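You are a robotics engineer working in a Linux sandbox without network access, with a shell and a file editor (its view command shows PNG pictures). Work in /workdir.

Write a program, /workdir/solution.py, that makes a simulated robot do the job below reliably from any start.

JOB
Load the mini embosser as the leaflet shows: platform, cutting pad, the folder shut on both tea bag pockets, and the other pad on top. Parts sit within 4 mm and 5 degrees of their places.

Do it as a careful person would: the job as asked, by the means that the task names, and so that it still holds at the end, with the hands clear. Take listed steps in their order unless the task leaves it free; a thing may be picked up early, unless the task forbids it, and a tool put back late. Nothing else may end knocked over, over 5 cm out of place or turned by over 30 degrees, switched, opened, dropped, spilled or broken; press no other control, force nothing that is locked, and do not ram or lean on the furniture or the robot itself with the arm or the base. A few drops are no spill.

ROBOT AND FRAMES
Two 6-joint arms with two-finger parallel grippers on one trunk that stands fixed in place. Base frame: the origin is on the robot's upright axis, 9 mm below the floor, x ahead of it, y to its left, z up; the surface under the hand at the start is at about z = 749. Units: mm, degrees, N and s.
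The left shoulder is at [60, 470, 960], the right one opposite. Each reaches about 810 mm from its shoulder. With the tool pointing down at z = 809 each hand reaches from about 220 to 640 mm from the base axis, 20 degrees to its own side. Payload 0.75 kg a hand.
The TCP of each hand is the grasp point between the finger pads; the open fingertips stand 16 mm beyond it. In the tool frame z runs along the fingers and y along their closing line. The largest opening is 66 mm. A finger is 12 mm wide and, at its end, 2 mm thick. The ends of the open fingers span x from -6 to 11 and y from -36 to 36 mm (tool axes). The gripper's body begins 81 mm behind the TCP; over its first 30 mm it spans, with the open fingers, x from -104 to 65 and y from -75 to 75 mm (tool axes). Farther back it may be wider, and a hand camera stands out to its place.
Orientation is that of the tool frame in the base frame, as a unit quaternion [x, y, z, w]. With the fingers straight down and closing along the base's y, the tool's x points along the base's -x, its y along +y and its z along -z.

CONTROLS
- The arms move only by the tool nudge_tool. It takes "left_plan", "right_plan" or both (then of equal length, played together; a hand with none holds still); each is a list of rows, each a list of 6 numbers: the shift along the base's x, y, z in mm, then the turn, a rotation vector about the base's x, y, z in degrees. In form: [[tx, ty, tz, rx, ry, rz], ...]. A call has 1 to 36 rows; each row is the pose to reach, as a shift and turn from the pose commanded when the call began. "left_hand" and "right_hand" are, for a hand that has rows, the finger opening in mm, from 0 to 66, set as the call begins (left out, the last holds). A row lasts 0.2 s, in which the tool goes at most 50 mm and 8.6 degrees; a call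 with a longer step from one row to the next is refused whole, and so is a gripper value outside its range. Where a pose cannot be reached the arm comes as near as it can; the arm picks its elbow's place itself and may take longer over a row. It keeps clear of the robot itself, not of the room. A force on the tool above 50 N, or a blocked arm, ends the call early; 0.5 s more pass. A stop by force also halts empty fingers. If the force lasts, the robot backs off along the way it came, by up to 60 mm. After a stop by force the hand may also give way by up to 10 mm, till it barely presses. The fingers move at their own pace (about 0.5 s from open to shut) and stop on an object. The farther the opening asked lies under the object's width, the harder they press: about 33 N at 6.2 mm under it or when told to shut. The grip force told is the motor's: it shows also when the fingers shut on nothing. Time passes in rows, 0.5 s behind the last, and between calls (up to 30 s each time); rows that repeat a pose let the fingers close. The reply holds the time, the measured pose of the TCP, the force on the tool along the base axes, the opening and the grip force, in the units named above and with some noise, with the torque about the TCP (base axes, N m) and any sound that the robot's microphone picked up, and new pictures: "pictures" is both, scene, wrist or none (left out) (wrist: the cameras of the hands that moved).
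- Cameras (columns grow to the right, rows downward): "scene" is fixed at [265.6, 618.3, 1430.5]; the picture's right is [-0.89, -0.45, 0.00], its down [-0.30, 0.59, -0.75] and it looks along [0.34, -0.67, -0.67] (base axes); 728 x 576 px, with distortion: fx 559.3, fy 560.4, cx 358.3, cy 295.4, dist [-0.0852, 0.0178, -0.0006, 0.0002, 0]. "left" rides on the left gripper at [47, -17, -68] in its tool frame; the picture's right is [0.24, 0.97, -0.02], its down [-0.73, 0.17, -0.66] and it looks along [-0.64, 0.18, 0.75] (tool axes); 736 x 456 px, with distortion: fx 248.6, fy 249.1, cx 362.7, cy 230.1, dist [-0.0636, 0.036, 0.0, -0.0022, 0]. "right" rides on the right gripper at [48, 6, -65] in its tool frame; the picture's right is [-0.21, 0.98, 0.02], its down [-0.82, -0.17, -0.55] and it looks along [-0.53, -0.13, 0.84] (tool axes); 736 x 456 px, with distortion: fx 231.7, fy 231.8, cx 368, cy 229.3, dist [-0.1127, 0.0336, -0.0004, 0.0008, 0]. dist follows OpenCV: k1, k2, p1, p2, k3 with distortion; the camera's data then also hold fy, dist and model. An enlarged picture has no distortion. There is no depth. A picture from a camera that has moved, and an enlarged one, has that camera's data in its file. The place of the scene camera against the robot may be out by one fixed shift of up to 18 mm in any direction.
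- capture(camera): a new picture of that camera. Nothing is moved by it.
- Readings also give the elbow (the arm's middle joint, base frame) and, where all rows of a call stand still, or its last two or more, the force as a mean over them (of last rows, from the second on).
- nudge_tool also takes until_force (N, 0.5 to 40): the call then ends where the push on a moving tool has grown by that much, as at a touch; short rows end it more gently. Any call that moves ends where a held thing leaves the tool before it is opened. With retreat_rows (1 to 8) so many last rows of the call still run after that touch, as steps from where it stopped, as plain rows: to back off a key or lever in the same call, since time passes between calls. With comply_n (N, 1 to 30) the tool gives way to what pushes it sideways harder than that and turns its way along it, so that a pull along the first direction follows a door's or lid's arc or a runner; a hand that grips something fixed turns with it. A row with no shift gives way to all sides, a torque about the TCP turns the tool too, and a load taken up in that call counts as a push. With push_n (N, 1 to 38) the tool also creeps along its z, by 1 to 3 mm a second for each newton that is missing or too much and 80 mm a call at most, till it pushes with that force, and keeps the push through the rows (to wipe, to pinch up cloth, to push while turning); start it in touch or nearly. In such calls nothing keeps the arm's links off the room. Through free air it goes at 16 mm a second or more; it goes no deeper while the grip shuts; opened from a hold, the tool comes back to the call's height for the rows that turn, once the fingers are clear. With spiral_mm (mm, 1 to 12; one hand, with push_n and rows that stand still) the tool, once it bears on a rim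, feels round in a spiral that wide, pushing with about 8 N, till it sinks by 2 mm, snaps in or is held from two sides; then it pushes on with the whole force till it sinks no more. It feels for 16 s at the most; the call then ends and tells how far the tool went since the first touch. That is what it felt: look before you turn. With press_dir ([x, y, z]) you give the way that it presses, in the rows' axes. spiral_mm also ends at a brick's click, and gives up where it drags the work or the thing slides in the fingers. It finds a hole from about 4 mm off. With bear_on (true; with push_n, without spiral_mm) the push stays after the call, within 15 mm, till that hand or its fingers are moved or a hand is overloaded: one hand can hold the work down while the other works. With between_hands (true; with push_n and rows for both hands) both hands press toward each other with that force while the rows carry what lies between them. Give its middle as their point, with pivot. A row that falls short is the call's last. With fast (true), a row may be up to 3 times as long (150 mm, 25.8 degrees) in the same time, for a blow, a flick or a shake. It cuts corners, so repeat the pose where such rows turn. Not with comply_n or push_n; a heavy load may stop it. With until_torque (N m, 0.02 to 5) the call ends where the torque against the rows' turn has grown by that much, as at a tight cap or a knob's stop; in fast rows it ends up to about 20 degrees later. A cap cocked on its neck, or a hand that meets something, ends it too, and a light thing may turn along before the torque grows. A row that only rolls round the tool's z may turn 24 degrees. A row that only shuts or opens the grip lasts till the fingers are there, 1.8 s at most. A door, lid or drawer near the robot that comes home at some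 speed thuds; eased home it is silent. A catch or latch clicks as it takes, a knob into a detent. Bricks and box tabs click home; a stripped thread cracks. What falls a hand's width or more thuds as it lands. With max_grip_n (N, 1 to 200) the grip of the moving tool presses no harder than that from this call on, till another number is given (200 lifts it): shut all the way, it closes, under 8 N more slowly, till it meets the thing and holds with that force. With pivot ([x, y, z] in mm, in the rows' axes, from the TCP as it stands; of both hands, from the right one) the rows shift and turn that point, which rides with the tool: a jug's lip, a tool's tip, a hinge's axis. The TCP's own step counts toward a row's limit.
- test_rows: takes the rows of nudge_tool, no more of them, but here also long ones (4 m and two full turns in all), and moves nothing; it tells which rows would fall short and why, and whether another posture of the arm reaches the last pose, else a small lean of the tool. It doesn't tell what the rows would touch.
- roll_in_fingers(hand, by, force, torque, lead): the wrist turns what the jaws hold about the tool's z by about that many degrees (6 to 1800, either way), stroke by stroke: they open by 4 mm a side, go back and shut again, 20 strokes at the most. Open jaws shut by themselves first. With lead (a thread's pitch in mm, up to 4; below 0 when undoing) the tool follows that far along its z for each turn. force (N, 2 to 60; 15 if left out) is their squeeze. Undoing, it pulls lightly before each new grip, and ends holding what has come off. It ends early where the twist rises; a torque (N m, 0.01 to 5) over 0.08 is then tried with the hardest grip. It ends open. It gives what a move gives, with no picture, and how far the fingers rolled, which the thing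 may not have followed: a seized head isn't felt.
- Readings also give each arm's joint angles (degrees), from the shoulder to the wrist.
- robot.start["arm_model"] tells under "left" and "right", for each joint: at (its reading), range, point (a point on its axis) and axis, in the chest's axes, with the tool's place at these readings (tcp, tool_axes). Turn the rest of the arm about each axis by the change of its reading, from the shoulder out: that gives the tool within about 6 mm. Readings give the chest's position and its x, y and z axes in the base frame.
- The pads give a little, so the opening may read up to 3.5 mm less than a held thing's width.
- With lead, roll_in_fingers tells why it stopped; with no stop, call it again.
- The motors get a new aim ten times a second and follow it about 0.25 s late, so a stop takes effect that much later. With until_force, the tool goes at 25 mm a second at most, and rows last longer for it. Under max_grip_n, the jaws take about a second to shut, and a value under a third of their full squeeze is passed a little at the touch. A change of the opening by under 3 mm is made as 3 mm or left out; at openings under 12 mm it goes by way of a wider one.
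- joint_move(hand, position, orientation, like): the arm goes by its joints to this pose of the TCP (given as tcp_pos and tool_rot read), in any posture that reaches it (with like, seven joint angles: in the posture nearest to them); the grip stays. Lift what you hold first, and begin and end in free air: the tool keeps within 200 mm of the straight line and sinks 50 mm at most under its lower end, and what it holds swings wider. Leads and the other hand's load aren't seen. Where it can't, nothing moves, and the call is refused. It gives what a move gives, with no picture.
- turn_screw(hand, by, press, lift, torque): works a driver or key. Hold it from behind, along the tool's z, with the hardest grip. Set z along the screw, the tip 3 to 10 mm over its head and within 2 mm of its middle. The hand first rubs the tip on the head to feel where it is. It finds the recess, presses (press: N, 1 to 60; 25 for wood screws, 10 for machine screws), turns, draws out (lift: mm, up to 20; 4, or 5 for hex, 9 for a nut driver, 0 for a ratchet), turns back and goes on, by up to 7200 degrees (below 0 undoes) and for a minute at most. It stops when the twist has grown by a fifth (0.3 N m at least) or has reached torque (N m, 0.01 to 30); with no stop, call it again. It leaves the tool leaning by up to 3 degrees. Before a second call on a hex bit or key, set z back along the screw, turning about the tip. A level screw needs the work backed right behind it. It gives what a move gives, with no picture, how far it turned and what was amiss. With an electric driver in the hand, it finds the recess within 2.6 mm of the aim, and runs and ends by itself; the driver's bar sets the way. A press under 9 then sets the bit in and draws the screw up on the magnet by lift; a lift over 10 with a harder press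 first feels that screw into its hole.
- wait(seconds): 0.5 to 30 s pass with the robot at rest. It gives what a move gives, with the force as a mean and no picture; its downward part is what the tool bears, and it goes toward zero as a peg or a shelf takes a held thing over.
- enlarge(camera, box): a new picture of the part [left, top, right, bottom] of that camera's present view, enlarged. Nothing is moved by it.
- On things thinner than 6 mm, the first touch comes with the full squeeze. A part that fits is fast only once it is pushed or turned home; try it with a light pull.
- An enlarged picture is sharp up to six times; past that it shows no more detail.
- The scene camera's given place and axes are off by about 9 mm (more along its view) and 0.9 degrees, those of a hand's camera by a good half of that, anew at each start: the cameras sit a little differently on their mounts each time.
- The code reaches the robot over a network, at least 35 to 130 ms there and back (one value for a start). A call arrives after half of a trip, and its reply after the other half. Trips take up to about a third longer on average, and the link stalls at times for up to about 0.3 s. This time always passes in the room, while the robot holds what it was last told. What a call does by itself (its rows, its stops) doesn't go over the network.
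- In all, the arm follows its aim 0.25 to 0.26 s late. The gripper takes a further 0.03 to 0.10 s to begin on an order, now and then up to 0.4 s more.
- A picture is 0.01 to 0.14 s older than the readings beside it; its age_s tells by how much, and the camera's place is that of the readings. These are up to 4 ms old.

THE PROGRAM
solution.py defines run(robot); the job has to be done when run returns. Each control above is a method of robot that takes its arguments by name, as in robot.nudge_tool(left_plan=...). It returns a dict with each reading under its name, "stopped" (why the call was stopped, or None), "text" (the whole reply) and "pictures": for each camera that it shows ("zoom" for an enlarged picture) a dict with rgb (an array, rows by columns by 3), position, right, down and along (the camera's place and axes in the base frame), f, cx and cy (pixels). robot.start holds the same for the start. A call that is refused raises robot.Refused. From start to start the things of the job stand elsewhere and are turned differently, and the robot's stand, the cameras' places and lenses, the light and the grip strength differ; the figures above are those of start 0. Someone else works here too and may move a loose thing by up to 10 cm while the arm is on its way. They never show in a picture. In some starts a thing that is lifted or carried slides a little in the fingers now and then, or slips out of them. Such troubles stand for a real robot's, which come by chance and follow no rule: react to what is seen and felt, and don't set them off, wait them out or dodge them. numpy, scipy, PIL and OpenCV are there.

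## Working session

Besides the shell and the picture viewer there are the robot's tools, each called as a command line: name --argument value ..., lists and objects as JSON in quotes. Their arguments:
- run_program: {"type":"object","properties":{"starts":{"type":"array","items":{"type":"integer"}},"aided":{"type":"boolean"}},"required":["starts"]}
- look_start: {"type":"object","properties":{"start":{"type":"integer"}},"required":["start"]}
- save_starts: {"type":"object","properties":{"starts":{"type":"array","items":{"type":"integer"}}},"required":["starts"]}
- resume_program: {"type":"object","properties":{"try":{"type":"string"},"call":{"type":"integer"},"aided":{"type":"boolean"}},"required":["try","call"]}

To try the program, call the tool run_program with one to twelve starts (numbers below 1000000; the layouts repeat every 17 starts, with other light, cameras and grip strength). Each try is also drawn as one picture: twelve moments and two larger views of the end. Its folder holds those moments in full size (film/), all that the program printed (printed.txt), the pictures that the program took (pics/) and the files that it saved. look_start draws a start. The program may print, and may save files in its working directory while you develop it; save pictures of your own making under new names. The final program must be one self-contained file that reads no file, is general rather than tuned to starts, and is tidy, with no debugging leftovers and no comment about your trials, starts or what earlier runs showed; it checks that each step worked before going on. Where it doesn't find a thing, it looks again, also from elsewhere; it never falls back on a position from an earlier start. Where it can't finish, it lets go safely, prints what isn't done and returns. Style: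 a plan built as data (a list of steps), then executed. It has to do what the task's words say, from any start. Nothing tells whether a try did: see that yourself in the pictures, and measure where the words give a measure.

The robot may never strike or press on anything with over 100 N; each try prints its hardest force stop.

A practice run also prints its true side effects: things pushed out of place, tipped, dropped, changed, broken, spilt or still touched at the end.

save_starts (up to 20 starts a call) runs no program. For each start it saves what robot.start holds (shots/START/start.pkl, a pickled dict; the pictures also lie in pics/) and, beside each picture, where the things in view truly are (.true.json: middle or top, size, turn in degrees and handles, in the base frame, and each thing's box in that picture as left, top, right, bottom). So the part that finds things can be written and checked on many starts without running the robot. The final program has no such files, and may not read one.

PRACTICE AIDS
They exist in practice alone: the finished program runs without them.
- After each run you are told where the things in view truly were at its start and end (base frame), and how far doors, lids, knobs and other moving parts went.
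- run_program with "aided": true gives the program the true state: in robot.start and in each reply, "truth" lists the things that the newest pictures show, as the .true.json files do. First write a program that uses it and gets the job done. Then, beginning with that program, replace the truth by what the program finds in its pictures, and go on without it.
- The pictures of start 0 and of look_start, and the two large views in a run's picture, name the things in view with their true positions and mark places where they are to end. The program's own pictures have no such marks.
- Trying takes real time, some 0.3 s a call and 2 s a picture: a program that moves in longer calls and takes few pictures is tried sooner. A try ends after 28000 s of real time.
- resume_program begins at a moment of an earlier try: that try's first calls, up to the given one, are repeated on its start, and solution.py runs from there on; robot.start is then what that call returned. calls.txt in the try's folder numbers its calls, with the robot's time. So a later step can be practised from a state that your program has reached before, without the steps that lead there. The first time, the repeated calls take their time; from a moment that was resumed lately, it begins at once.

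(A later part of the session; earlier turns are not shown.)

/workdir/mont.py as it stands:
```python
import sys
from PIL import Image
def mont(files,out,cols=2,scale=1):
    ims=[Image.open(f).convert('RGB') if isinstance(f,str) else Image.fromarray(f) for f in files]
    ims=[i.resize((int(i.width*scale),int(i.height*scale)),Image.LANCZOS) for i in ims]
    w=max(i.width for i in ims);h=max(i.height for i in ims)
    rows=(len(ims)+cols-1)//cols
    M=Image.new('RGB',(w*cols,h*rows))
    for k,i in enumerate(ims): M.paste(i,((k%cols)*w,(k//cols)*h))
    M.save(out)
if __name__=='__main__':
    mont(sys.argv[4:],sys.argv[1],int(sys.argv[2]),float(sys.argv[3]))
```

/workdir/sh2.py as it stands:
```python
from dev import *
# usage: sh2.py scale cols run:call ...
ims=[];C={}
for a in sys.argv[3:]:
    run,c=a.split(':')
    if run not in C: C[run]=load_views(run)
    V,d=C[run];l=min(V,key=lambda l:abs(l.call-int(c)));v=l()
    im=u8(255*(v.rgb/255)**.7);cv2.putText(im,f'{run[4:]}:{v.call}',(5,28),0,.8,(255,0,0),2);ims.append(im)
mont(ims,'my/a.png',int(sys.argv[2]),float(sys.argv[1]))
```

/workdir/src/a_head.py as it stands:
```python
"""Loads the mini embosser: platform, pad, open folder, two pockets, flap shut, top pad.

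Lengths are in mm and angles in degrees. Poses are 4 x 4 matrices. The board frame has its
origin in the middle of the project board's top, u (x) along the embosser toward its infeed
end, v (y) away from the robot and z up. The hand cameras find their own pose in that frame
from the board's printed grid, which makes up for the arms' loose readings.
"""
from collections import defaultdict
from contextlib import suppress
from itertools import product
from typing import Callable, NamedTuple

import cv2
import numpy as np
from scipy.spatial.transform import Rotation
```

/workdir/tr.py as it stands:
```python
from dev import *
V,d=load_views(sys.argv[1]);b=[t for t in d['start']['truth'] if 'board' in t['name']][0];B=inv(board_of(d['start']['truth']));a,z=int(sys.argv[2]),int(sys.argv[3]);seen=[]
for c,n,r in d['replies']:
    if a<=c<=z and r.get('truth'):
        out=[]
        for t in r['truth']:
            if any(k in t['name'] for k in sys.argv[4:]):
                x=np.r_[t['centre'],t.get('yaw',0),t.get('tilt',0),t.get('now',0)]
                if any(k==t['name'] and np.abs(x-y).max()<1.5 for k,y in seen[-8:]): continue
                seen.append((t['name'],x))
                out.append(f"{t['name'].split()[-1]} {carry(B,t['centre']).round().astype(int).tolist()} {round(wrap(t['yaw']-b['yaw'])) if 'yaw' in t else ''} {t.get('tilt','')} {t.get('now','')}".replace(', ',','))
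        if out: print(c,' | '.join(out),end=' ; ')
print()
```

```bash
cd /workdir && cat src/g_arm.py src/e_kin.py
```

```text
# ---------------------------------------------------------------- moving an arm

class Trouble(Exception):
    """A step did not go as planned."""


def first_of(ways):
    for way in ways:
        return way
    raise Trouble("it is out of the arm's reach")


def tip_pose(place, yaw=0.0, lean=0.0, roll=0.0):
    """Fingers down and closing along v, camera toward -u; lean takes the wrist toward +u, roll toward -v."""
    return pose(place, rot((0, 0, yaw)) @ rot((roll, 0, 0)) @ np.diag([-1.0, 1, -1]) @ rot((0, lean, 0)))


def line_of(start, end, step, turn):
    """Poses from one to the other, the first left out."""
    way = between(start, end)
    count = int(max(1, np.ceil(norm(way[:3]) / step), np.ceil(norm(way[3:]) / turn)))
    return [moved(start, way * (i + 1) / count) for i in range(count)]


class Arm:
    """One arm, steered by the true pose of its fingertips in the board frame."""

    def __init__(self, robot, side):
        self.robot, self.side = robot, side
        self.chain = Chain(robot.start, side)
        self.read(robot.start)
        view = View(robot.start["pictures"][side])
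        self.focal = view.focal[0]
        self.sight = unit(view.rays(np.mgrid[:view.rows:2, :view.cols:2][::-1].reshape(2, -1).T + .5)).astype(np.float32)
        self.sight = self.sight.reshape((view.rows + 1) // 2, -1, 3)
        self.model = Calibration(self.chain, flat(*WORKSPACE, -90), inv(self.tool @ pose(TIP)) @ view.told)
        self.command = self.joints + self.chain.sag(self.joints)
        self.heading = np.zeros(6)
        # For each joint: its steady lag, its dead band and its passing jitter, with their covariance.
        self.servo = np.c_[np.zeros(6), DEAD_BAND, np.zeros(6)]
        self.servo_doubt = np.array([np.diag([.4, .03 + .12 * band, jitter]) ** 2
                                     for band, jitter in zip(DEAD_BAND, JOINT_JITTER)])

    def read(self, reply):
        side = self.side
        self.tool = pose(reply[side + "_tcp_pos"], Rotation.from_quat(reply[side + "_tool_rot"]).as_matrix())
        self.joints = self.chain.solve(self.tool, np.array(reply[side + "_joint angles"], float)[self.chain.real])[0]
        self.opening = float(reply[side + "_opening"])
        self.squeeze = float(reply[side + "_grip_force"])

    @property
    def tip(self):
        return self.model.tip(self.joints)

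    def posture(self, goal):
        """The joints for a pose, with elbow up and wrist unflipped; None if it is out of easy reach."""
        tool = inv(self.model.base) @ goal
        shoulder = self.chain.points[1]
        hand = norm(self.chain.tool[:3, 3] - self.chain.points[4]) + TIP[2]
        reach = tool[:3, 3] - tool[:3, 2] * hand - shoulder
        if norm(reach) > 602:
            return None
        swing = np.degrees(np.arctan2(reach[1], reach[0]))
        seed = np.array([swing * self.chain.axes[0, 2], 35, 80, 0, 66, 0])
        first = self.model.tip(seed)
        first_axes = rot(np.degrees(np.cross(first[:3, 2], goal[:3, 2]))) @ first[:3, :3]
        spin = self.chain.links(seed)[2][5] @ self.chain.forward(seed)[:3, 2]
        seed[5] = spin * yaw_of(first_axes.T @ goal[:3, :3])
        joints, miss = seed, 0.0
        for via in line_of(self.model.tip(seed), goal, 100, 20):
            joints, miss = self.model.joints_for(via, joints)
        joints[5] = wrap(joints[5])
        return joints if miss < .1 and self.easy(joints, 1.5) else None

    def room(self, margin):
        """The joints' least and greatest angles, with neither elbow nor wrist stretched straight."""
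        low, high = (self.chain.limits + (margin, -margin)).T
        low[[2, 4]] = 20 + 5 * margin, 6 + 5 * margin
        return low, high

    def easy(self, joints, margin):
        return bool(inside(joints, self.room(margin)))

    def route(self, joints, goals, step=25.0, turn=6.0, margin=0.0):
        """The joints along straight lines through the poses, or None if the arm cannot follow them."""
        path, here = [], self.model.tip(joints)
        for goal in goals:
            for via in line_of(here, goal, step, turn):
                last, (joints, miss) = joints, self.model.joints_for(via, joints)
                if miss > 1 or not self.easy(joints, margin) or np.abs(joints - last).max() > 40:
                    return None
                path.append(joints)
            here = goal
        return path

    def can_pass(self, first, *others):
        joints = self.posture(first)
        return joints is not None and self.route(joints, others, margin=1.2) is not None

    def move(self, *goals, step=25.0, turn=6.0, grip=None, look=False):
        """Goes through the poses along straight lines; gives a picture from the end if asked to look."""
        path = self.route(self.joints, goals, step, turn)
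        if path is None:
            raise Trouble(f"the {self.side} arm cannot reach {np.round(goals[-1][:3, 3])}")
        return self.follow(path, grip, look)

    def press(self, goal):
        """A slow move in touch with something, which tells nothing about the joints' own lag."""
        servo = self.servo.copy()
        self.move(goal, step=2.5, turn=2)
        self.servo = servo

    def draw_back(self, *way):
        """Shifts the empty hand out of a tight spot; where it cannot go straight, it turns a little."""
        goal, path = shifted(self.tip, *way), [self.joints]
        for via in line_of(self.tip, goal, 15, 6):
            path.append(np.clip(self.model.joints_to(via[:3, 3], path[-1]), *self.room(.3)))
        self.follow(self.route(self.joints, [goal], 15) or path[1:], None, False)

    def swing(self, goal, floor=0.0, grip=None, look=False):
        """Goes to a pose by the joints, so that the wrist unwinds; the tips keep above `floor` on the way."""
        end = self.posture(goal)
        if end is None:
            raise Trouble(f"the {self.side} arm cannot reach {np.round(goal[:3, 3])}")
        start, origin = self.joints, self.tip[:3, 3]
        count = int(max(2, np.abs(end - start).max() / 6, norm(goal[:3, 3] - origin) / 25)) + 1
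        path = []
        for share in np.linspace(0, 1, count + 1)[1:]:
            joints = start + (end - start) * share
            place = origin + (goal[:3, 3] - origin) * share
            place[2] = max(place[2], min(floor, goal[2, 3] + 40 * count * (1 - share)))
            straight = self.model.joints_to(place, joints)
            path.append(straight if self.easy(straight, 0) else joints)
        return self.follow(path, grip, look)

    def follow(self, path, grip, look):
        """Plays joint angles, leading each joint by its dead band."""
        if np.abs(path[-1] - ([self.joints] + path)[-2]).max() > 1:
            before = ([self.joints] + path)[-2]
            path = path[:-1] + [before + (path[-1] - before) * share for share in (.55, .85, 1)]
        commands, heading, last = [], self.heading, self.joints
        for count, joints in enumerate(path):
            turned = np.where(np.abs(joints - last) > .04, np.sign(joints - last), heading)
            lead = self.servo[:, 0] + self.servo[:, 1] * turned + self.servo[:, 2] * .75 * .9 ** count
            if np.abs(turned - heading)[1] > .5:
                commands.append(last + self.chain.sag(last) + lead - .15 * self.servo[:, 1] * turned)
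            commands.append(joints + self.chain.sag(joints) + lead)
            heading, last = turned, np.where(np.abs(joints - last) > .04, joints, last)
        start = self.joints
        reply = self.send(commands, grip, look)
        self.learn(heading, start, len(path))
        return self.picture(reply) if look else None

    def send(self, commands, grip, look):
        side, reply, options = self.side, None, {}
        poses, here = [], self.chain.forward(self.command)
        for command in commands:
            poses += line_of(here, self.chain.forward(command), 45, 7)
            here = poses[-1]
        poses.append(here)
        if grip is not None:
            options[side + "_hand"] = float(np.clip(grip, 0, WIDE_OPEN))
        origin = self.chain.forward(self.command)
        while poses:
            rows = []
            while poses and len(rows) < 36 and (not rows or norm(np.array(rows[-1][3:])) < 100):
                here = poses.pop(0)
                rows.append(between(origin, here).tolist())
            if look and not poses:
                options["pictures"] = "wrist"
            reply = self.call(rows, **options)
            origin = here
            if reply["stopped"]:
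                raise Trouble(f"the {side} arm was stopped: {reply['stopped']}")
        self.command = commands[-1]
        return reply

    def learn(self, heading, start, rows):
        """Updates each joint's lag and dead band from where it came to rest."""
        lag = self.command - self.joints - self.chain.sag(self.joints)
        travel = self.joints - start
        fade = .75 * .9 ** (rows - 1)
        for j in range(6):
            decay = np.diag([1, 1, fade])
            state = decay @ self.servo[j]
            drift = min(.03 + .012 * np.abs(travel).max(), .3)
            doubt = decay @ self.servo_doubt[j] @ decay + np.diag(
                [drift ** 2, (.25 * drift * DEAD_BAND[j]) ** 2, JOINT_JITTER[j] ** 2 * (1 - fade ** 2)])
            slack = (lag[j] - state[0] - state[2]) / state[1]
            self.heading[j] = heading[j] if abs(travel[j]) > .05 or rows > 3 else np.clip(slack, -1, 1)
            if abs(self.heading[j]) == 1:
                row = np.array([1, self.heading[j], 1])
                gain = doubt @ row / (row @ doubt @ row + .04 ** 2)
                state = state + gain * (lag[j] - row @ state)
                doubt = doubt - np.outer(gain, row @ doubt)
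            state[1] = np.clip(state[1], .5 * DEAD_BAND[j], 1.6 * DEAD_BAND[j])
            self.servo[j], self.servo_doubt[j] = state, doubt

    def settle(self, goal, within=(1.0, .6, .7), tries=7, spare=0.0):
        """Corrects the pose till it is within these distances (along, across the jaws, up) of the goal.

        It may stay higher by `spare`, so that it does not bear on what it touches.
        """
        across = unit(goal[:3, 1] * (1, 1, 0))
        axes = np.array([np.cross(across, (0, 0, 1)), across, (0, 0, 1)])
        for attempt in range(tries + 1):
            aim = shifted(goal, z=np.clip(self.tip[2, 3] - goal[2, 3], 0, spare))
            miss = between(self.tip, aim)
            off = max((np.abs(axes @ miss[:3]) / within).max(), abs(miss[5]) / within[1], norm(miss[3:]) / (2 * within[1]))
            if off < 1 + .08 * attempt or attempt == tries:
                return
            self.move(aim, step=8)

    def jaws(self, opening):
        """Sets the fingers and waits for them."""
        self.call([[0.0] * 6] * 2, **{self.side + "_hand": float(opening)})

    def call(self, rows, **options):
        """One call of nudge_tool. After a stop, the robot takes the pose that it has got to as its command."""
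        try:
            reply = self.robot.nudge_tool(**{self.side + "_plan": rows}, **options)
        except self.robot.Refused as refusal:
            raise Trouble(f"a move of the {self.side} arm was refused: {refusal}") from refusal
        self.read(reply)
        if reply["stopped"]:
            self.command = self.joints + self.chain.sag(self.joints) + self.servo[:, 0]
            self.servo_doubt[:, 0, 0] += 1
            self.heading = np.zeros(6)
        return reply

    def look(self):
        return self.picture(self.robot.capture(camera=self.side))

    def picture(self, reply):
        """The hand camera's view with its pose in the board frame; each one also betters the calibration."""
        view = View(reply["pictures"][self.side])
        view.opening = self.opening
        view.clear = ~cv2.resize(self.finger_mask().astype(np.uint8), (view.cols, view.rows),
                                 interpolation=cv2.INTER_NEAREST).astype(bool)
        found = find_camera(view, self.model.camera(self.joints)[0], self.model.doubt(self.joints))
        if found is not None:
            self.model.add(self.joints, *found)
        view.located, view.joints = found is not None, self.joints
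        view.frame, view.tip = self.model.camera(self.joints)[0], self.tip
        return view

    def finger_mask(self):
        to_camera = inv(self.model.mount)
        margin = .012 if self.model.finger_sightings else .05
        mask = np.zeros(self.sight.shape[:2], bool)
        for side in (-1, 1):
            within = []
            for start, end, outward in FINGER_OUTLINE:
                start, end, out = carry(to_camera, (np.array([start, end, np.add(start, outward)])
                                                    + (0, self.opening / 2, 0)) * (1, side, 1))
                normal = unit(np.cross(start, end))
                within.append(self.sight @ (normal * np.sign(normal @ out)).astype(np.float32) < margin)
            mask |= within[0] & within[1] & (within[2] | within[3])
        return mask


# ---------------------------------------------------------------- the arms' geometry

class Chain:
    """Kinematics of one arm's six real joints, in the base frame."""

    def __init__(self, start, side):
        model = start["arm_model"][side]
        self.real = [i for i, (low, high) in enumerate(model["range"]) if high > low]
        chest = np.array(start["chest position"], float)
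        self.at = np.array(model["at"], float)[self.real]
        self.limits = np.array(model["range"], float)[self.real]
        self.points = np.array(model["point"], float)[self.real] + chest
        self.axes = unit(np.array(model["axis"], float)[self.real])
        self.tool = pose(model["tcp"] + chest, Rotation.from_matrix(np.array(model["tool_axes"]).T).as_matrix())

    def links(self, joints):
        """The tool's pose, with a point on each joint's axis and the axes."""
        frame, points, axes = np.eye(4), [], []
        for point, axis, angle in zip(self.points, self.axes, joints - self.at):
            points.append(carry(frame, point))
            axes.append(frame[:3, :3] @ axis)
            turn = rot(axis * angle)
            frame = frame @ pose(point - turn @ point, turn)
        return frame @ self.tool, np.array(points), np.array(axes)

    def forward(self, joints):
        return self.links(joints)[0]

    def jacobian(self, joints):
        """The tool's pose, and its step for one degree of each joint."""
        tool, points, axes = self.links(joints)
        return tool, np.c_[np.radians(np.cross(axes, tool[:3, 3] - points)), axes].T

    def sag(self, joints):
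        """By how much the joints' commands have to lead to bear the arm's weight."""
        tool, points, axes = self.links(joints)
        weights = np.array([points[1] + points[2], points[2] + points[4], points[4] + tool[:3, 3]]) / 2
        moment = [np.cross(weights[first:] - points[joint], (0, 0, -1)).sum(0) @ axes[joint]
                  for joint, first in ((1, 0), (2, 1))]
        return np.array([0, -.0011 * moment[0] - .55, -.0021 * moment[1] + .4, 0, .5, 0])

    def solve(self, goal, joints):
        """Joint angles for a pose, starting from the given ones, and by how much they miss it."""
        scale = np.array([1, 1, 1, 3, 3, 3.0])
        for _ in range(40):
            tool, slope = self.jacobian(joints)
            miss, slope = between(tool, goal) * scale, slope * scale[:, None]
            if norm(miss) < .01:
                break
            step = np.linalg.solve(slope.T @ slope + .002 * np.eye(6), slope.T @ miss)
            joints = joints + step * min(1, 15 / np.abs(step).max())
        return joints, float(norm(miss))
```

```bash
cd /workdir && cat src/h_parts.py && cat dev.py
```

```text
# ---------------------------------------------------------------- finding the parts

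class Kind(NamedTuple):
    """A flat part. Its pose is that of the middle of its top, with x along its length."""
    name: str
    length: float
    width: float
    thickness: float
    corner: float       # how much of each edge is lost to its corners
    shade: tuple        # the range of its brightness, as the log of a multiple of the board's
    opacity: float = 1.0
    sense: int = 0      # 1 if it is always brighter than what lies round it
    green: bool = False
    bends: bool = False


PLATFORM = Kind("platform", 146, 58, 13.5, 3, (.15, 3))
PAD = Kind("cutting pad", 146, 58, 3, 7, (0, .5), .45, bends=True)
FOLDER = Kind("folder", 132, 57.4, 2, 2, (.45, 3), .9, sense=1)
FLAP = Kind("flap", 132, 56, 2, 2, (0, 3), .4)
POCKET = Kind("pocket", 58, 44, 1, 2, (-1, 3), green=True, bends=True)
HINGE = (0.0, 27.8, 1.0)


def flap_pose(folder, angle):
    """The flap's inner face when it stands open by that angle."""
    return folder @ pose(HINGE, rot((180 - angle, 0, 0))) @ pose((0, 28.5, -1))


def outline(kind, frame, eye, bow=0.0):
    """Probes round a part as seen from the eye: its far, near, right and left edge."""
    eye, probes = carry(inv(frame), eye), []
    half = np.array([kind.length, kind.width, 0]) / 2
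    for out in np.array([(0, 1, 0), (0, -1, 0), (1, 0, 0), (-1, 0, 0)]):
        along = np.abs(out[[1, 0, 2]]) * half
        edge = stroke(out * half - along, out * half + along, out, 3.5, kind.corner)
        if (eye - out * half) @ out > 0:
            edge[::1 if kind.thickness < 5 else 2, :, 2] -= kind.thickness
        edge[..., 2] -= kind.bends * bow * np.abs(edge[..., 0] / half[0]) ** 1.6
        probes.append(edge)
    return [carry(frame, edge) for edge in probes]


def fit_part(views, kind, frame, doubt, reaches=(7, 4, 3), edges=3, bow=0.0, faint=0):
    """A part's pose fitted to at least so many of its edges, and how well they bear it out, from 0 to 1.

    The doubt is that of its shift and turn in its own axes, and of its bow. So many faint edges do not count.
    """
    def probes(step, view):
        return np.vstack(outline(kind, frame @ moved(np.eye(4), step[:6]), view.frame[:3, 3], bow + step[6]))

    step, _, met, seen = fit_edges(views, probes, np.zeros(7), np.maximum(doubt, .01), reaches, kind.sense)
    ends = np.cumsum([len(edge) for edge in outline(kind, frame, frame[:3, 3])])[:-1]
    shares = sorted(hits.sum() / tries.sum() for hits, tries in zip(np.split(met, ends), np.split(seen, ends))
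                    if tries.sum() > 5)[faint:]
    return frame @ moved(np.eye(4), step[:6]), (shares[0] + np.mean(shares)) / 2 if len(shares) >= edges else 0.0


class Chart:
    """Several views laid together on a level plane: edge directions, and colours against the board's."""

    CELL = 2.0

    def __init__(self, views, middle, half):
        self.corner = np.array([middle[0] - half[0], middle[1] - half[1], middle[2]])
        total = count = 0
        for view in views:
            fine, valid = view.from_above(pose(middle), *half, self.CELL / 2)
            plain = cv2.morphologyEx(np.log(fine + 12), cv2.MORPH_OPEN, np.ones((4, 4), np.uint8), anchor=(1, 1))
            plain = cv2.GaussianBlur(np.roll(plain, (1, 1), (0, 1)), (0, 0), 1.3)[::2, ::2]
            valid = cv2.erode(valid.astype(np.uint8), np.ones((9, 9), np.uint8))[::2, ::2, None]
            down, right = np.gradient(plain, axis=(0, 1))
            twice = ((right + 1j * down) ** 2).mean(2)
            twice /= np.abs(twice) + .022 ** 2
            total = total + np.dstack([twice.real, twice.imag, plain - view.ground()]) * valid
            count = count + valid.astype(np.float32)
        mean = (total / np.maximum(count, 1)).astype(np.float32)
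        self.edges, self.colour, self.valid = mean[..., :2], mean[..., 2:], count[..., 0] > 0

    def matches(self, kind):
        """Where the colour is the part's."""
        shade = self.colour.mean(2)
        green = self.colour[..., 1] - self.colour[..., 0] > .25
        return (shade > kind.shade[0]) & (shade < kind.shade[1]) & (green == kind.green)

    def candidates(self, kind, count):
        """The likeliest level poses of a part."""
        size = int(np.hypot(kind.length, kind.width) / 2 / self.CELL) + 2
        grid = lattice(size * self.CELL, size * self.CELL, self.CELL)[..., :2]
        colour = np.where(self.valid, self.matches(kind), .5).astype(np.float32)
        yaws, scores = np.arange(-90, 90, 3), []
        for yaw in yaws:
            x, y = np.moveaxis(np.abs(grid @ rot((0, 0, yaw))[:2, :2]) - (kind.length / 2, kind.width / 2), 2, 0)
            facing = self.edges @ rot((0, 0, 2 * yaw))[:2, 0].astype(np.float32)
            terms = [(np.where(self.valid, np.maximum(sign * facing, 0) ** 2, .2).astype(np.float32),
                      np.exp(-.5 * (across / 1.3) ** 2) * (along < -kind.corner))
                     for sign, across, along in ((1, x, y), (-1, y, x))] + [(colour, (x < -2) & (y < -2))]
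            scores.append(np.prod([cv2.filter2D(image, -1, (mask / mask.sum()).astype(np.float32))
                                   for image, mask in terms], 0))
        best, turn = np.max(scores, 0) * self.valid, np.argmax(scores, 0)
        for _ in range(count):
            row, col = np.unravel_index(best.argmax(), best.shape)
            yield flat(*(self.corner + np.array([col, row, 0]) * self.CELL), yaws[turn[row, col]])
            cv2.circle(best, (int(col), int(row)), int(.3 * kind.width / self.CELL), 0, -1)


def surface(views, frame, half_x, half_y):
    """A patch's brightness against the board's, its greenness, and how much print it bears."""
    found = []
    for view in views:
        colours, valid = view.from_above(frame, half_x, half_y, .8)
        if valid.mean() > .6:
            colours = np.log(colours + 12) - view.ground()
            grey = cv2.blur(colours.mean(2), (2, 2))
            ink = cv2.morphologyEx(grey, cv2.MORPH_BLACKHAT, np.ones((1, 9), np.uint8))
            found.append((np.median(grey[valid]), np.median((colours[..., 1] - colours[..., 0])[valid]),
                          np.percentile(ink[valid], 70)))
    return np.median(found, 0) if found else np.full(3, np.nan)


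def end_contrast(views, kind, frame):
    """By how much a part is brighter or greener than what lies beyond the less distinct of its ends."""
    steps = []
    for way in (frame, frame @ flat(0, 0, 0, 180)):
        inner, outer = (surface(views, way @ pose((kind.length / 2 + side, 0, 0)), 3, kind.width / 2 - 8) for side in (-5, 5))
        steps.append((inner - outer)[:2].max())
    return np.nan_to_num(steps, nan=1.0).min()


def flap_contrast(views, folder, angle):
    """How plainly the flap's free edges show where they would be at that angle, from 0 to 1."""
    steps = [0.0]
    for view in views:
        far, _, right, left = outline(FLAP, flap_pose(folder, angle), view.frame[:3, 3])
        slopes, _, _, seen = edge_profiles(view, np.vstack([far, right, left]), 3)
        steps += list(np.minimum(norm(slopes.sum(1) / 4)[seen] / .25, 1))
    return float(np.mean(steps))


def identify(views, kind, frame):
    """The pose turned the right way round if what lies there looks like that part, or None.

    The platform's title and the folder's flap are on the +y side, a pocket's notch is at its +x end.
    """
    shade, green, _ = surface(views, frame, kind.length / 2 - 4, kind.width / 2 - 4)
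    if not kind.shade[0] < shade < kind.shade[1] or (green > .25) != kind.green:
        return None
    ways = sorted((frame, frame @ flat(0, 0, 0, 180)), key=lambda way: abs(yaw_of(way)))
    if kind is POCKET:
        signs = [-surface(views, way @ pose((22, 0, 0)), 4, 14)[1] for way in ways]
        return ways[np.argmax(signs)] if np.ptp(signs) > .15 else None
    titles = [surface(views, way @ pose((0, 15.5, 0)), 54, 4)[2] for way in ways]
    if (np.ptp(titles) > .07) != (kind is PLATFORM):
        return None
    if kind is FOLDER:
        flaps = [flap_contrast(views, way, 180) for way in ways]
        return ways[np.argmax(flaps)] if np.ptp(flaps) > .15 else None
    return ways[np.argmax(titles)] if kind is PLATFORM else ways[0]


def confirm(views, kind, guess):
    """The pose of a part that lies about there, level or tipped, with its edges' score; or None."""
    edges = 3 if len(views) > 1 else 4
    frame, score = fit_part(views, kind, guess, (4, 4, 5, 0, 0, 4, 1), (9, 5, 3), edges)
    if score < .75:
        for tip in ((0, 0, 0), (22, 0, 0), (-22, 0, 0), (0, 14, 0), (0, -14, 0)):
            other, better = fit_part(views, kind, guess @ pose((0, 0, norm(tip) / 2), rot(tip)),
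                                     (8, 8, 8, 8, 8, 5, 1), (14, 9, 5, 3), edges)
            if better > score + .12:
                frame, score = other, better - .1
    score *= min(end_contrast(views, kind, frame) / .15, 1)
    frame = identify(views, kind, frame) if score > .6 and frame[2, 3] > kind.thickness - 5 else None
    return None if frame is None else (frame, score)


def search(views, kind, middle, half, count=3):
    """The poses of all parts of a kind that show in a region, the surest first."""
    found = filter(None, (confirm(views, kind, guess) for guess in Chart(views, middle, half).candidates(kind, count)))
    frames = []
    for frame, _ in sorted(found, key=lambda pair: -pair[1]):
        if all(norm(frame[:2, 3] - other[:2, 3]) > .6 * kind.width for other in frames):
            frames.append(frame)
    return frames


def see_bed(view, guess):
    """How the embosser stands against its plan, from the outer edges and the ends of its rails; or None."""
    end, middle = BED_ENDS[1], pose((STACK_U, BED_V, 0))
    edges = [stroke((-35, BED_V + side * RAIL_OUTER, RAIL_TOP), (end, BED_V + side * RAIL_OUTER, RAIL_TOP), (0, side, 0))
             for side in (-1, 1)]
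    edges += [stroke((end, BED_V + side * (RAIL_OUTER - 5), RAIL_TOP), (end, BED_V + side * RAIL_OUTER, RAIL_TOP),
                     (1, 0, 0), 1, 1.5) for side in (-1, 1)]
    best = (.6, None)
    for start in sorted(lattice(12, 12, 6).reshape(-1, 3), key=norm):
        def shift(step):
            return guess @ middle @ flat(*step[:2], 0, step[2]) @ inv(middle)

        step, _, met, _ = fit_edges([view], lambda step, _: carry(shift(step), np.vstack(edges)), start, (4, 4, 3),
                                    (8, 4, 3), 1, .15)
        near, far, *ends = (hits.mean() for hits in np.split(met, np.cumsum([len(edge) for edge in edges[:-1]])))
        score = (2 * near + far + 2 * max(ends)) / 5
        if score > best[0] + .1:
            best = (score, shift(step))
    return best[1]


def beyond(kind, points):
    """How far points of a part's frame lie outside it."""
    return (np.abs(points[..., :2]) - (kind.length / 2, kind.width / 2)).max(-1)


def best_match(image, grid, weights):
    """The shift and turn at which weights(points) gather most from an image over the grid, and how much."""
    best = (np.eye(4), 0.0)
    for yaw in np.arange(-15, 15.1, .75):
        score = cv2.filter2D(image.astype(np.float32), -1, weights(grid @ rot((0, 0, yaw))).astype(np.float32),
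                             borderType=cv2.BORDER_CONSTANT)
        if score.max() > best[1]:
            best = (flat(*grid.reshape(-1, 3)[score.argmax()], yaw), float(score.max()))
    return best


def new_layer(before, after, kind, place):
    """The pose of a pale layer that was laid near its place between two views from one spot, or None."""
    half, cell = (kind.length / 2 + 30, kind.width / 2 + 24), .5
    (old, was_seen), (new, is_seen) = (view.from_above(place, *half, cell, ()) for view in (before, after))
    old, new = (cv2.GaussianBlur(image, (0, 0), 1.2) for image in (old, new))
    valid = cv2.erode((was_seen & is_seen).astype(np.uint8), np.ones((7, 7), np.uint8)).astype(bool)
    grid = lattice(*half, cell)
    core = valid & (beyond(kind, grid) < -8)
    if core.sum() < 1000:
        return None
    old *= np.median(((new + 12) / (old + 12))[valid & (beyond(kind, grid) > 8)], 0)
    veiled = old * (1 - kind.opacity)
    veiled += np.median((new - veiled)[core], 0)
    bare, covered = (norm(np.log((new + 12) / np.maximum(model + 12, 1))) / np.sqrt(3) for model in (old, veiled))

    def weights(points):
        mask = np.clip(.5 - beyond(kind, points) / cell, 0, 1)
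        return mask / mask.sum()

    step, score = best_match((bare - covered) / (bare + covered + .04) * valid, grid, weights)
    return place @ step if score > .12 else None


def change(before, after, plane, half_x, half_y):
    """How much the colours differ over a good part of a patch between two views from one spot."""
    (old, was_seen), (new, is_seen) = (view.from_above(plane, half_x, half_y, .8) for view in (before, after))
    step = np.abs(np.log((new + 12) / (old + 12)) - after.ground() + before.ground()).mean(2) * (was_seen & is_seen)
    return float(np.percentile(cv2.morphologyEx(step, cv2.MORPH_OPEN, np.ones((3, 3), np.uint8)), 80))


def veiled_pockets(view, place, pockets):
    """How pockets that lay round a place have since been shifted together, and how green they still show."""
    half, cell = (100, 56), .5
    grid, (colours, valid) = lattice(*half, cell), view.from_above(place, *half, cell, ())
    green = cv2.GaussianBlur(np.log((colours[..., 1] + 12) / (colours[..., 0] + 12)), (0, 0), 1.2)
    low, high = np.percentile(green[beyond(FOLDER, grid) < 0], (20, 80))

    def weights(points):
        near = [carry(inv(pocket) @ place, points) for pocket in pockets]
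        outside = np.min([beyond(POCKET, own) for own in near], 0)
        notched = np.any([(own[..., 0] > 8) & (beyond(POCKET, own) < 0) for own in near], 0)
        inner, rim = np.clip(.5 - outside / cell, 0, 1) * ~notched, np.clip(.5 + outside / cell, 0, 1) * (outside < 4)
        return inner / inner.sum() - rim / rim.sum()

    step, score = best_match((green.clip(low, high) - low) * valid, grid, weights)
    return place @ step @ inv(place), score

import glob,pickle,json,time,sys
from mont import mont
for _f in ['src/a_head.py']+[f for f in sorted(glob.glob('src/*.py')) if f!='src/a_head.py']:
    exec(compile(open(_f).read(),_f,'exec'))
np.set_printoptions(precision=2,suppress=True,linewidth=200)
def board_of(truth):
    b=[t for t in truth if 'board' in t['name']][0]
    return flat(*b['centre'],b['yaw'])
def u8(a,g=1): return np.clip(a*g,0,255).astype(np.uint8)
def reading(r,h): return pose(r[h+'_tcp_pos'],Rotation.from_quat(r[h+'_tool_rot']).as_matrix())
def draw(v,probes,im=None,col=(255,0,0),r=8):
    if im is None: im=u8(255*(v.rgb/255)**.7)
    pts=probes[:,0] if np.ndim(probes)==3 else probes
    for p in v.pixels(pts):
        if p[0]>-100: cv2.circle(im,tuple(np.round(p*8).astype(int).tolist()),r,col,-1,cv2.LINE_AA,3)
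    return im
def load_views(run):
    d=pickle.load(open(glob.glob(f'runs/{run}*/views.pkl')[0] if '/' not in run else run,'rb'));out=[]
    for m in d['views']:
        out.append(Lazy(m))
    return out,d
class Lazy:
    def __init__(s,m): s.m=m; s.call=m['call']; s.side=m['side']
    def __call__(s):
        m=s.m;v=View(dict(m['pic'],rgb=cv2.imdecode(m['jpg'],1)))
        for k in('call','side','frame','tip','joints','opening','located','truth'): setattr(v,k,m[k])
        v.clear=np.unpackbits(m['clear'])[:v.rows*v.cols].reshape(v.rows,v.cols).astype(bool)
        return v
def fake_arm(s,side):
    class Rb: pass
    rb=Rb();rb.start=pickle.load(open(f'shots/{s}/start.pkl','rb'));T={}
    for c in('scene','left','right'):
        for t in json.load(open(f'shots/{s}/pics/000_{c}.true.json'))['things']: T[t['name']]=t
    b=T['grey project board'];R=Arm(rb,side);R.model.board=flat(*b['centre'],b['yaw']);R.T=T
    return R
KINDS={'mini platform':'PLATFORM','mini cutting pad':'PAD','mini embossing folder':'FOLDER','small tea bag pocket':'POCKET'}
def truths(truth,d):
    b=[t for t in d['start']['truth'] if 'board' in t['name']][0];B=inv(flat(*b['centre'],b['yaw']));out=[]
    for t in truth or []:
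        if t['name'] in KINDS:
            k=globals()[KINDS[t['name']]];c=carry(B,t['centre'])
            out.append((k,flat(c[0],c[1],c[2]+k.thickness/2,wrap(t['yaw']-b['yaw']))@pose((0,.7*(k is FOLDER),0)),t['tilt']))
    return out
def rect(v,P,hu,hv,cell=.4):
    im,ok=v.from_above(P,hu,hv,cell);return u8(im*(.4+.6*ok[...,None]))[::-1].copy()
def arms_of(run,step):
    exec(open('devlog.py').read().split('def restore')[1].join(['def restore','']),globals())
    return restore(None,glob.glob(f'runs/{run}*/step{step}.ckpt')[0])
```

```bash
cd /workdir && grep -v "checkpoint" runs/044_start20/dev.txt | sed 's/  */ /g' | cut -c1-150 | head -70
```

```text
[29] took platform [218.2 92.7 13.5] -173.9 t0 TRUE[217. 95. 7.] -174.0 t0 open 57.1 32.5 held [-6.14 0. -7.78]
[30] hand [-0. 0. 0.2] droop 0.4 [218.4 91. 27.4] -174.0 t1 TRUE[218. 92. 21.] -174.0 t1 
[34] hand [-0.1 0. 0.6] droop 0.0 [254.4 80.2 21.1] -0.1 t0 TRUE[254. 82. 15.] 0.0 t0 
[48] took platform [254.4 80.1 13. ] -0.0 t0 TRUE[254. 81. 7.] 0.0 t0 open 57.1 32.3 held [ 2.07 0. -3.16]
[49] hand [0. 0. 0.] droop 0.0 [254.2 78.9 31.7] 0.4 t1 TRUE[254. 80. 26.] 1.0 t0 
[50] hand [ 7.7 0. -0.1] droop 0.4 [173.6 75.8 52.7] 0.1 t0 TRUE[180. 77. 47.] 0.0 t0 
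[55] hand [3.1 0. 1.7] droop 5.0 [12.8 74.9 49.8] -0.1 t0 TRUE[23. 75. 45.] 0.0 t0 
[63] CHECK platform [24. 74.7 43.8] -0.2 t0 TRUE[24. 76. 37.] 0.0 t0 
[69] took platform [24. 74.7 43.8] -0.2 t0 TRUE[24. 75. 37.] 0.0 t0 open 57.1 32.6 held [ 3.22 0. -3.79]
[72] hand [9.3 0. 2.6] droop 5.5 [ 6. 75.1 50.7] 0.3 t0 TRUE[15. 75. 46.] 0.0 t0 
[81] CHECK platform [24.7 75.9 43.6] -0.2 t0 TRUE[24. 76. 37.] 0.0 t0 
[86] took platform [24.7 75.9 43.6] -0.2 t0 TRUE[24. 76. 37.] 0.0 t0 open 57.1 32.6 held [ 1.97 0. -3.16]
[91] hand [0. 0. 0.] droop 0.0 [14.4 75.1 51.6] -0.1 t0 TRUE[14. 75. 45.] 0.0 t0 
[98] CHECK platform [15.6 74.1 43.7] -0.0 t0 TRUE[15. 74. 37.] 0.0 t0 
[107] took cutting pad [219.8 3.4 12. ] -1.0 t0 TRUE[220. 7. 11.] -1.0 t0 open 58.0 3.2 held [-0.39 0. -2.48]
[108] hand [0. 0. 0.] droop 10.0 [222.4 5.7 44.2] -0.9 t1 TRUE[220. 8. 40.] -1.0 t0 
[109] hand [0. 0. 0.] droop 10.0 [ 41. -30.4 68. ] 0.2 t0 TRUE[ 38. -30. 64.] 1.0 t1 
[116] CHECK cutting pad [12.5 75. 46.7] 0.0 t0 TRUE[12. 74. 45.] 0.0 t0 
[123] took cutting pad [12.5 75. 46.7] 0.0 t0 TRUE[13. 74. 45.] 1.0 t0 open 58.0 3.1 held [0.83 0. 0.36]
[133] CHECK cutting pad [15. 75. 46.7] 0.0 t0 TRUE[15. 74. 45.] 1.0 t0 
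[143] pinch left 1.1 TRUE[-221. -167. 66.] t 180.0
[143] scooped [-232.9 -112.3 14.5] 178.8 t0 -> [-222.7 -113.7 79.7] -179.1 t25 TRUE[-220. -112. 78.] -176.0 t25 
[146] pinch left 1.1 TRUE[-55. -82. 85.] t 180.0
[152] pinch right 1.1 [-54.7 -82.4 90.2] -88.1 t80 TRUE[-55. -82. 85.] t 179.7
[160] pinch right 1.1 [-59.7 -50.9 98.4] 0.0 t45 TRUE[-65. -53. 97.] t 180.0
[169] measured [ 5.7 -0.1 -0. 0. -0. -2.5] [-65. -52.6 98.1] 1.8 t45 TRUE[-64. -53. 97.] t 180.0
[171] pinch right 1.1 [ 30.1 14.4 122.5] 0.1 t93 TRUE[ 26. 15. 119.] t 177.4
[175] pinch right 1.1 [ 19.6 104.8 83.4] 0.1 t93 TRUE[ 14. 104. 80.] t 86.8
[178] CHECK folder [15.5 78.5 48.7] 0.0 t0 TRUE[15. 76. 48.] 1.0 t0 TRUE[ 15. 105. 78.] t 86.8 
[187] took pocket [ -74.7 -109.9 9.2] 5.0 t0 TRUE[ -74. -111. 13.] 5.0 t1 open 42.0 0.2 held [-2.34 0. -2.82]
[188] hand [2. 0. 0.] droop 0.0 [ -76.9 -109.8 26.4] 4.9 t0 TRUE[ -77. -110. 30.] 6.0 t1 
[189] hand [0.7 0. 0. ] droop 0.0 [ 24.8 -32.8 77.8] -0.3 t30 TRUE[ 25. -35. 82.] 1.0 t30 
[192] hand [0.2 0. 0. ] droop 0.0 [ 0.6 73.2 74.1] -0.3 t30 TRUE[ 1. 71. 78.] 1.0 t30 
[200] CHECK pocket [-16.1 78.6 49.7] 4.5 t0 TRUE[-1. 79. 49.] 5.0 t0 TRUE[ 15. 105. 78.] t 86.8 
[206] slid
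[208] CHECK pocket [-16.3 78.5 49.7] 4.4 t0 TRUE[-1. 79. 49.] 5.0 t0 TRUE[ 15. 105. 78.] t 86.8 
[214] slid
[216] CHECK pocket [-16.6 79.2 49.7] 4.1 t0 TRUE[-1. 79. 49.] 4.0 t0 TRUE[ 15. 105. 78.] t 86.8 
[222] slid
[224] CHECK pocket [-16.5 79.4 49.7] 3.9 t0 TRUE[-1. 79. 49.] 4.0 t0 TRUE[ 15. 105. 78.] t 86.8 
[234] took pocket [ 24.3 -106.4 8.4] -12.9 t0 TRUE[ 24. -106. 14.] -13.0 t1 open 42.3 0.9 held [-3.57 0. -2.71]
[235] hand [2.1 0. 0. ] droop 0.0 [ 22.8 -107.1 26.9] -12.8 t0 TRUE[ 23. -107. 31.] -12.0 t3 
[236] hand [-0.1 0. 0. ] droop 0.0 [ 87.3 -32.6 77.7] -0.2 t30 TRUE[ 87. -35. 82.] 1.0 t33 
[239] hand [0.3 0. 0. ] droop 0.0 [64.2 72.8 74.2] -0.4 t30 TRUE[64. 71. 78.] 0.0 t33 
[246] CHECK pocket [47.8 76.9 49.6] 1.1 t0 TRUE[63. 78. 49.] 1.0 t0 TRUE[ 15. 105. 78.] t 86.8 
[253] !! None ['heard: thud']
[256] CHECK flap [32.5 77.8 52.7] 0.0 t0 TRUE[15. 77. 51.] t -0.0 
[264] slid
[266] CHECK flap [15.5 76.1 52.7] -0.8 t0 TRUE[-2. 75. 51.] t -0.0 
[278] took cutting pad [220.4 -99.9 12. ] 0.9 t0 TRUE[221. -99. 11.] 1.0 t0 open 57.7 2.7 held [ 0.42 0. -3.89]
[279] hand [0. 0. 0.] droop 10.0 [223. -99.1 43.3] 1.0 t0 TRUE[221. -98. 38.] 1.0 t0 
[280] hand [0. 0. 0.] droop 10.0 [ 41.3 -30. 78.7] 0.4 t0 TRUE[ 40. -30. 68.] 1.0 t4 
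[289] CHECK cutting pad [14. 74.5 55.7] 0.8 t0 TRUE[14. 74. 54.] 1.0 t0 TRUE[-2. 75. 48.] 0.0 t0 
[290] cpu 49.905110215
```

```bash
cd /workdir && python3 sh2.py 0.6 3 044_start20:63 044_start20:180 044_start20:185 044_start20:190 044_start20:200 044_start20:246
```

```text
(no output)
```

View /workdir/my/a.png

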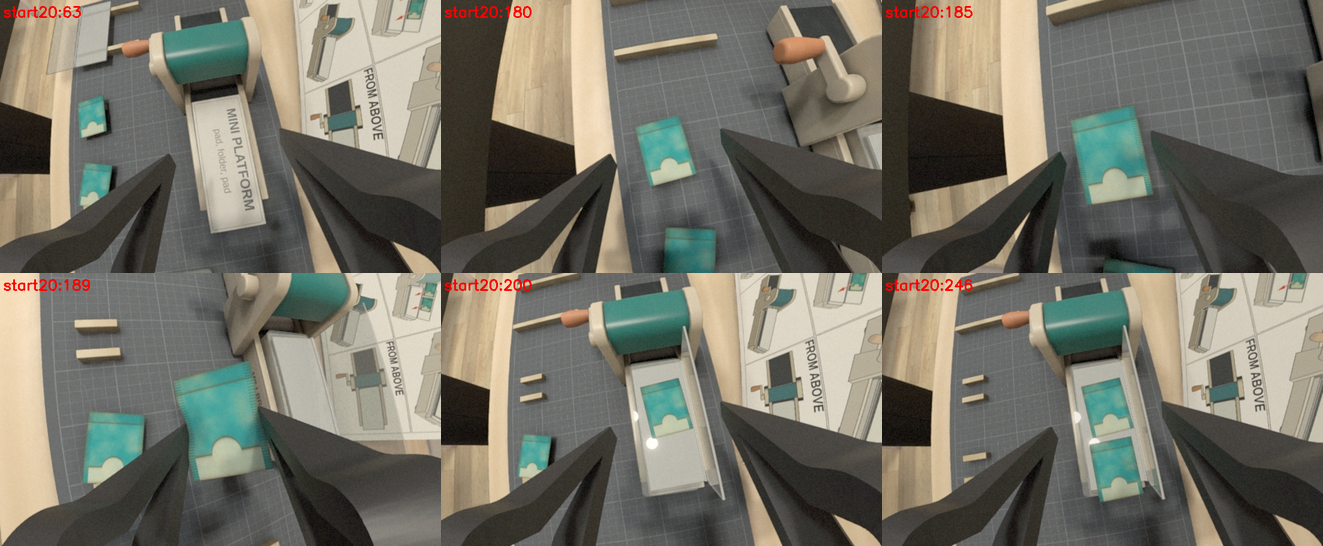

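```bash
cd /workdir && grep -v "checkpoint" runs/044_start16/dev.txt | sed 's/  */ /g' | cut -c1-150 | head -14; python3 tr.py 044_start16 0 140 embosser platform board | cut -c1-2500
```

```text
[32] took platform [ 48.3 -26. 13.1] -175.7 t0 TRUE[ 48. -27. 7.] -176.0 t0 open 57.2 26.9 held [-5.46 0. -7.97]
[33] hand [0. 0. 0.] droop 0.0 [ 49.7 -28.4 27.8] -175.7 t1 TRUE[ 50. -29. 21.] -176.0 t1 
[37] hand [0. 0. 0.] droop 0.0 [253.6 79.8 22.3] -0.5 t0 TRUE[253. 80. 13.] 0.0 t2 
[53] took platform [255. 80.4 13.2] 0.7 t0 TRUE[254. 81. 7.] 1.0 t0 open 57.2 27.3 held [ 2.25 0. -3.28]
[54] hand [0. 0. 0.] droop 0.1 [255.3 79.9 29.6] 0.7 t0 TRUE[255. 80. 23.] 1.0 t0 
[55] hand [-0.1 0. -0. ] droop 0.0 [180.9 75.1 53. ] 0.0 t0 TRUE[180. 75. 47.] 0.0 t0 
[60] hand [ 0. 0. -0.1] droop 0.0 [15.5 74.2 50.6] -0.2 t1 TRUE[15. 74. 44.] 0.0 t1 
[69] CHECK platform [28. 68.6 43.8] 0.7 t0 TRUE[13. 75. 40.] 0.0 t6 
[74] took platform [14.4 75.3 43.8] 0.7 t0 TRUE[13. 74. 41.] 1.0 t4 open 58.0 23.0 held [ 3.47 0. -3.86]
[78] hand [ 1. 0. -1.6] droop 2.4 [ 0.6 82. 51.5] -0.2 t0 TRUE[ 0. 81. 47.] 0.0 t4 
[85] CHECK platform [22.1 67.7 43.9] 0.2 t0 TRUE[-1. 82. 39.] 1.0 t5 
[90] took platform [-0.3 82.8 43.9] 1.0 t0 TRUE[-1. 83. 39.] 0.0 t5 open 57.6 27.9 held [ 2.01 0. -3.63]
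[94] hand [-0.6 0. -0.9] droop 2.2 [-7.1 90.3 52.8] 0.9 t0 TRUE[-9. 90. 47.] 1.0 t5 
[100] CHECK platform [16.5 67.4 43.9] -0.5 t0 TRUE[-8. 89. 39.] 1.0 t4 
1 platform [48,-26,7] -176 0  | embosser [-63,75,49] 0 0  | board [0,0,0] 0 0  ; 33 platform [50,-29,21] -176 1  ; 34 platform [163,37,21] 82 3  | embosser [-64,93,49] 9 0  ; 35 platform [255,80,26] 1 2  ; 36 platform [253,80,13] 0 2  ; 38 platform [254,80,7] 0 0  ; 54 platform [255,80,23] 1 0  ; 55 platform [180,75,47] 0 0  | board [0,0,0] 0 0  ; 56 platform [23,75,46] 0 0  ; 57 platform [19,77,46] 0 0  | embosser [-66,93,49] 8 0  ; 58 platform [16,77,45] 0 0  | embosser [-69,93,49] 8 0  ; 59 platform [15,74,44] 0 1  ; 61 platform [14,74,41] 1 0  | embosser [-71,92,49] 7 0  ; 62 board [0,0,0] 0 0  ; 66 platform [13,75,40] 0 6  ; 74 platform [13,74,41] 1 4  ; 75 platform [13,74,45] 1 4  ; 76 platform [4,84,46] 0 4  | embosser [-78,93,49] 6 0  ; 77 platform [0,81,47] 0 4  | embosser [-82,92,49] 5 0  ; 79 platform [-1,82,45] 0 4  | board [0,0,0] 0 0  ; 80 platform [-1,79,42] 1 4  ; 81 platform [-1,81,42] 1 4  | embosser [-84,92,49] 5 0  ; 82 platform [-1,82,39] 1 5  ; 92 platform [-7,88,46] 0 5  ; 93 platform [-9,90,47] 1 5  ; 95 platform [-8,91,41] 1 4  ; 96 platform [-8,89,41] 1 5  | board [0,0,0] 0 0  ; 97 platform [-8,89,39] 1 4  ; 109 platform [-9,89,44] 0 4  | embosser [-84,92,49] 5 0  ; 110 platform [-10,100,37] 5 1  ; 126 platform [-9,98,38] 6 0  ; 127 platform [-8,99,46] 5 0  ; 129 platform [-7,98,38] 5 1  ; 
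```

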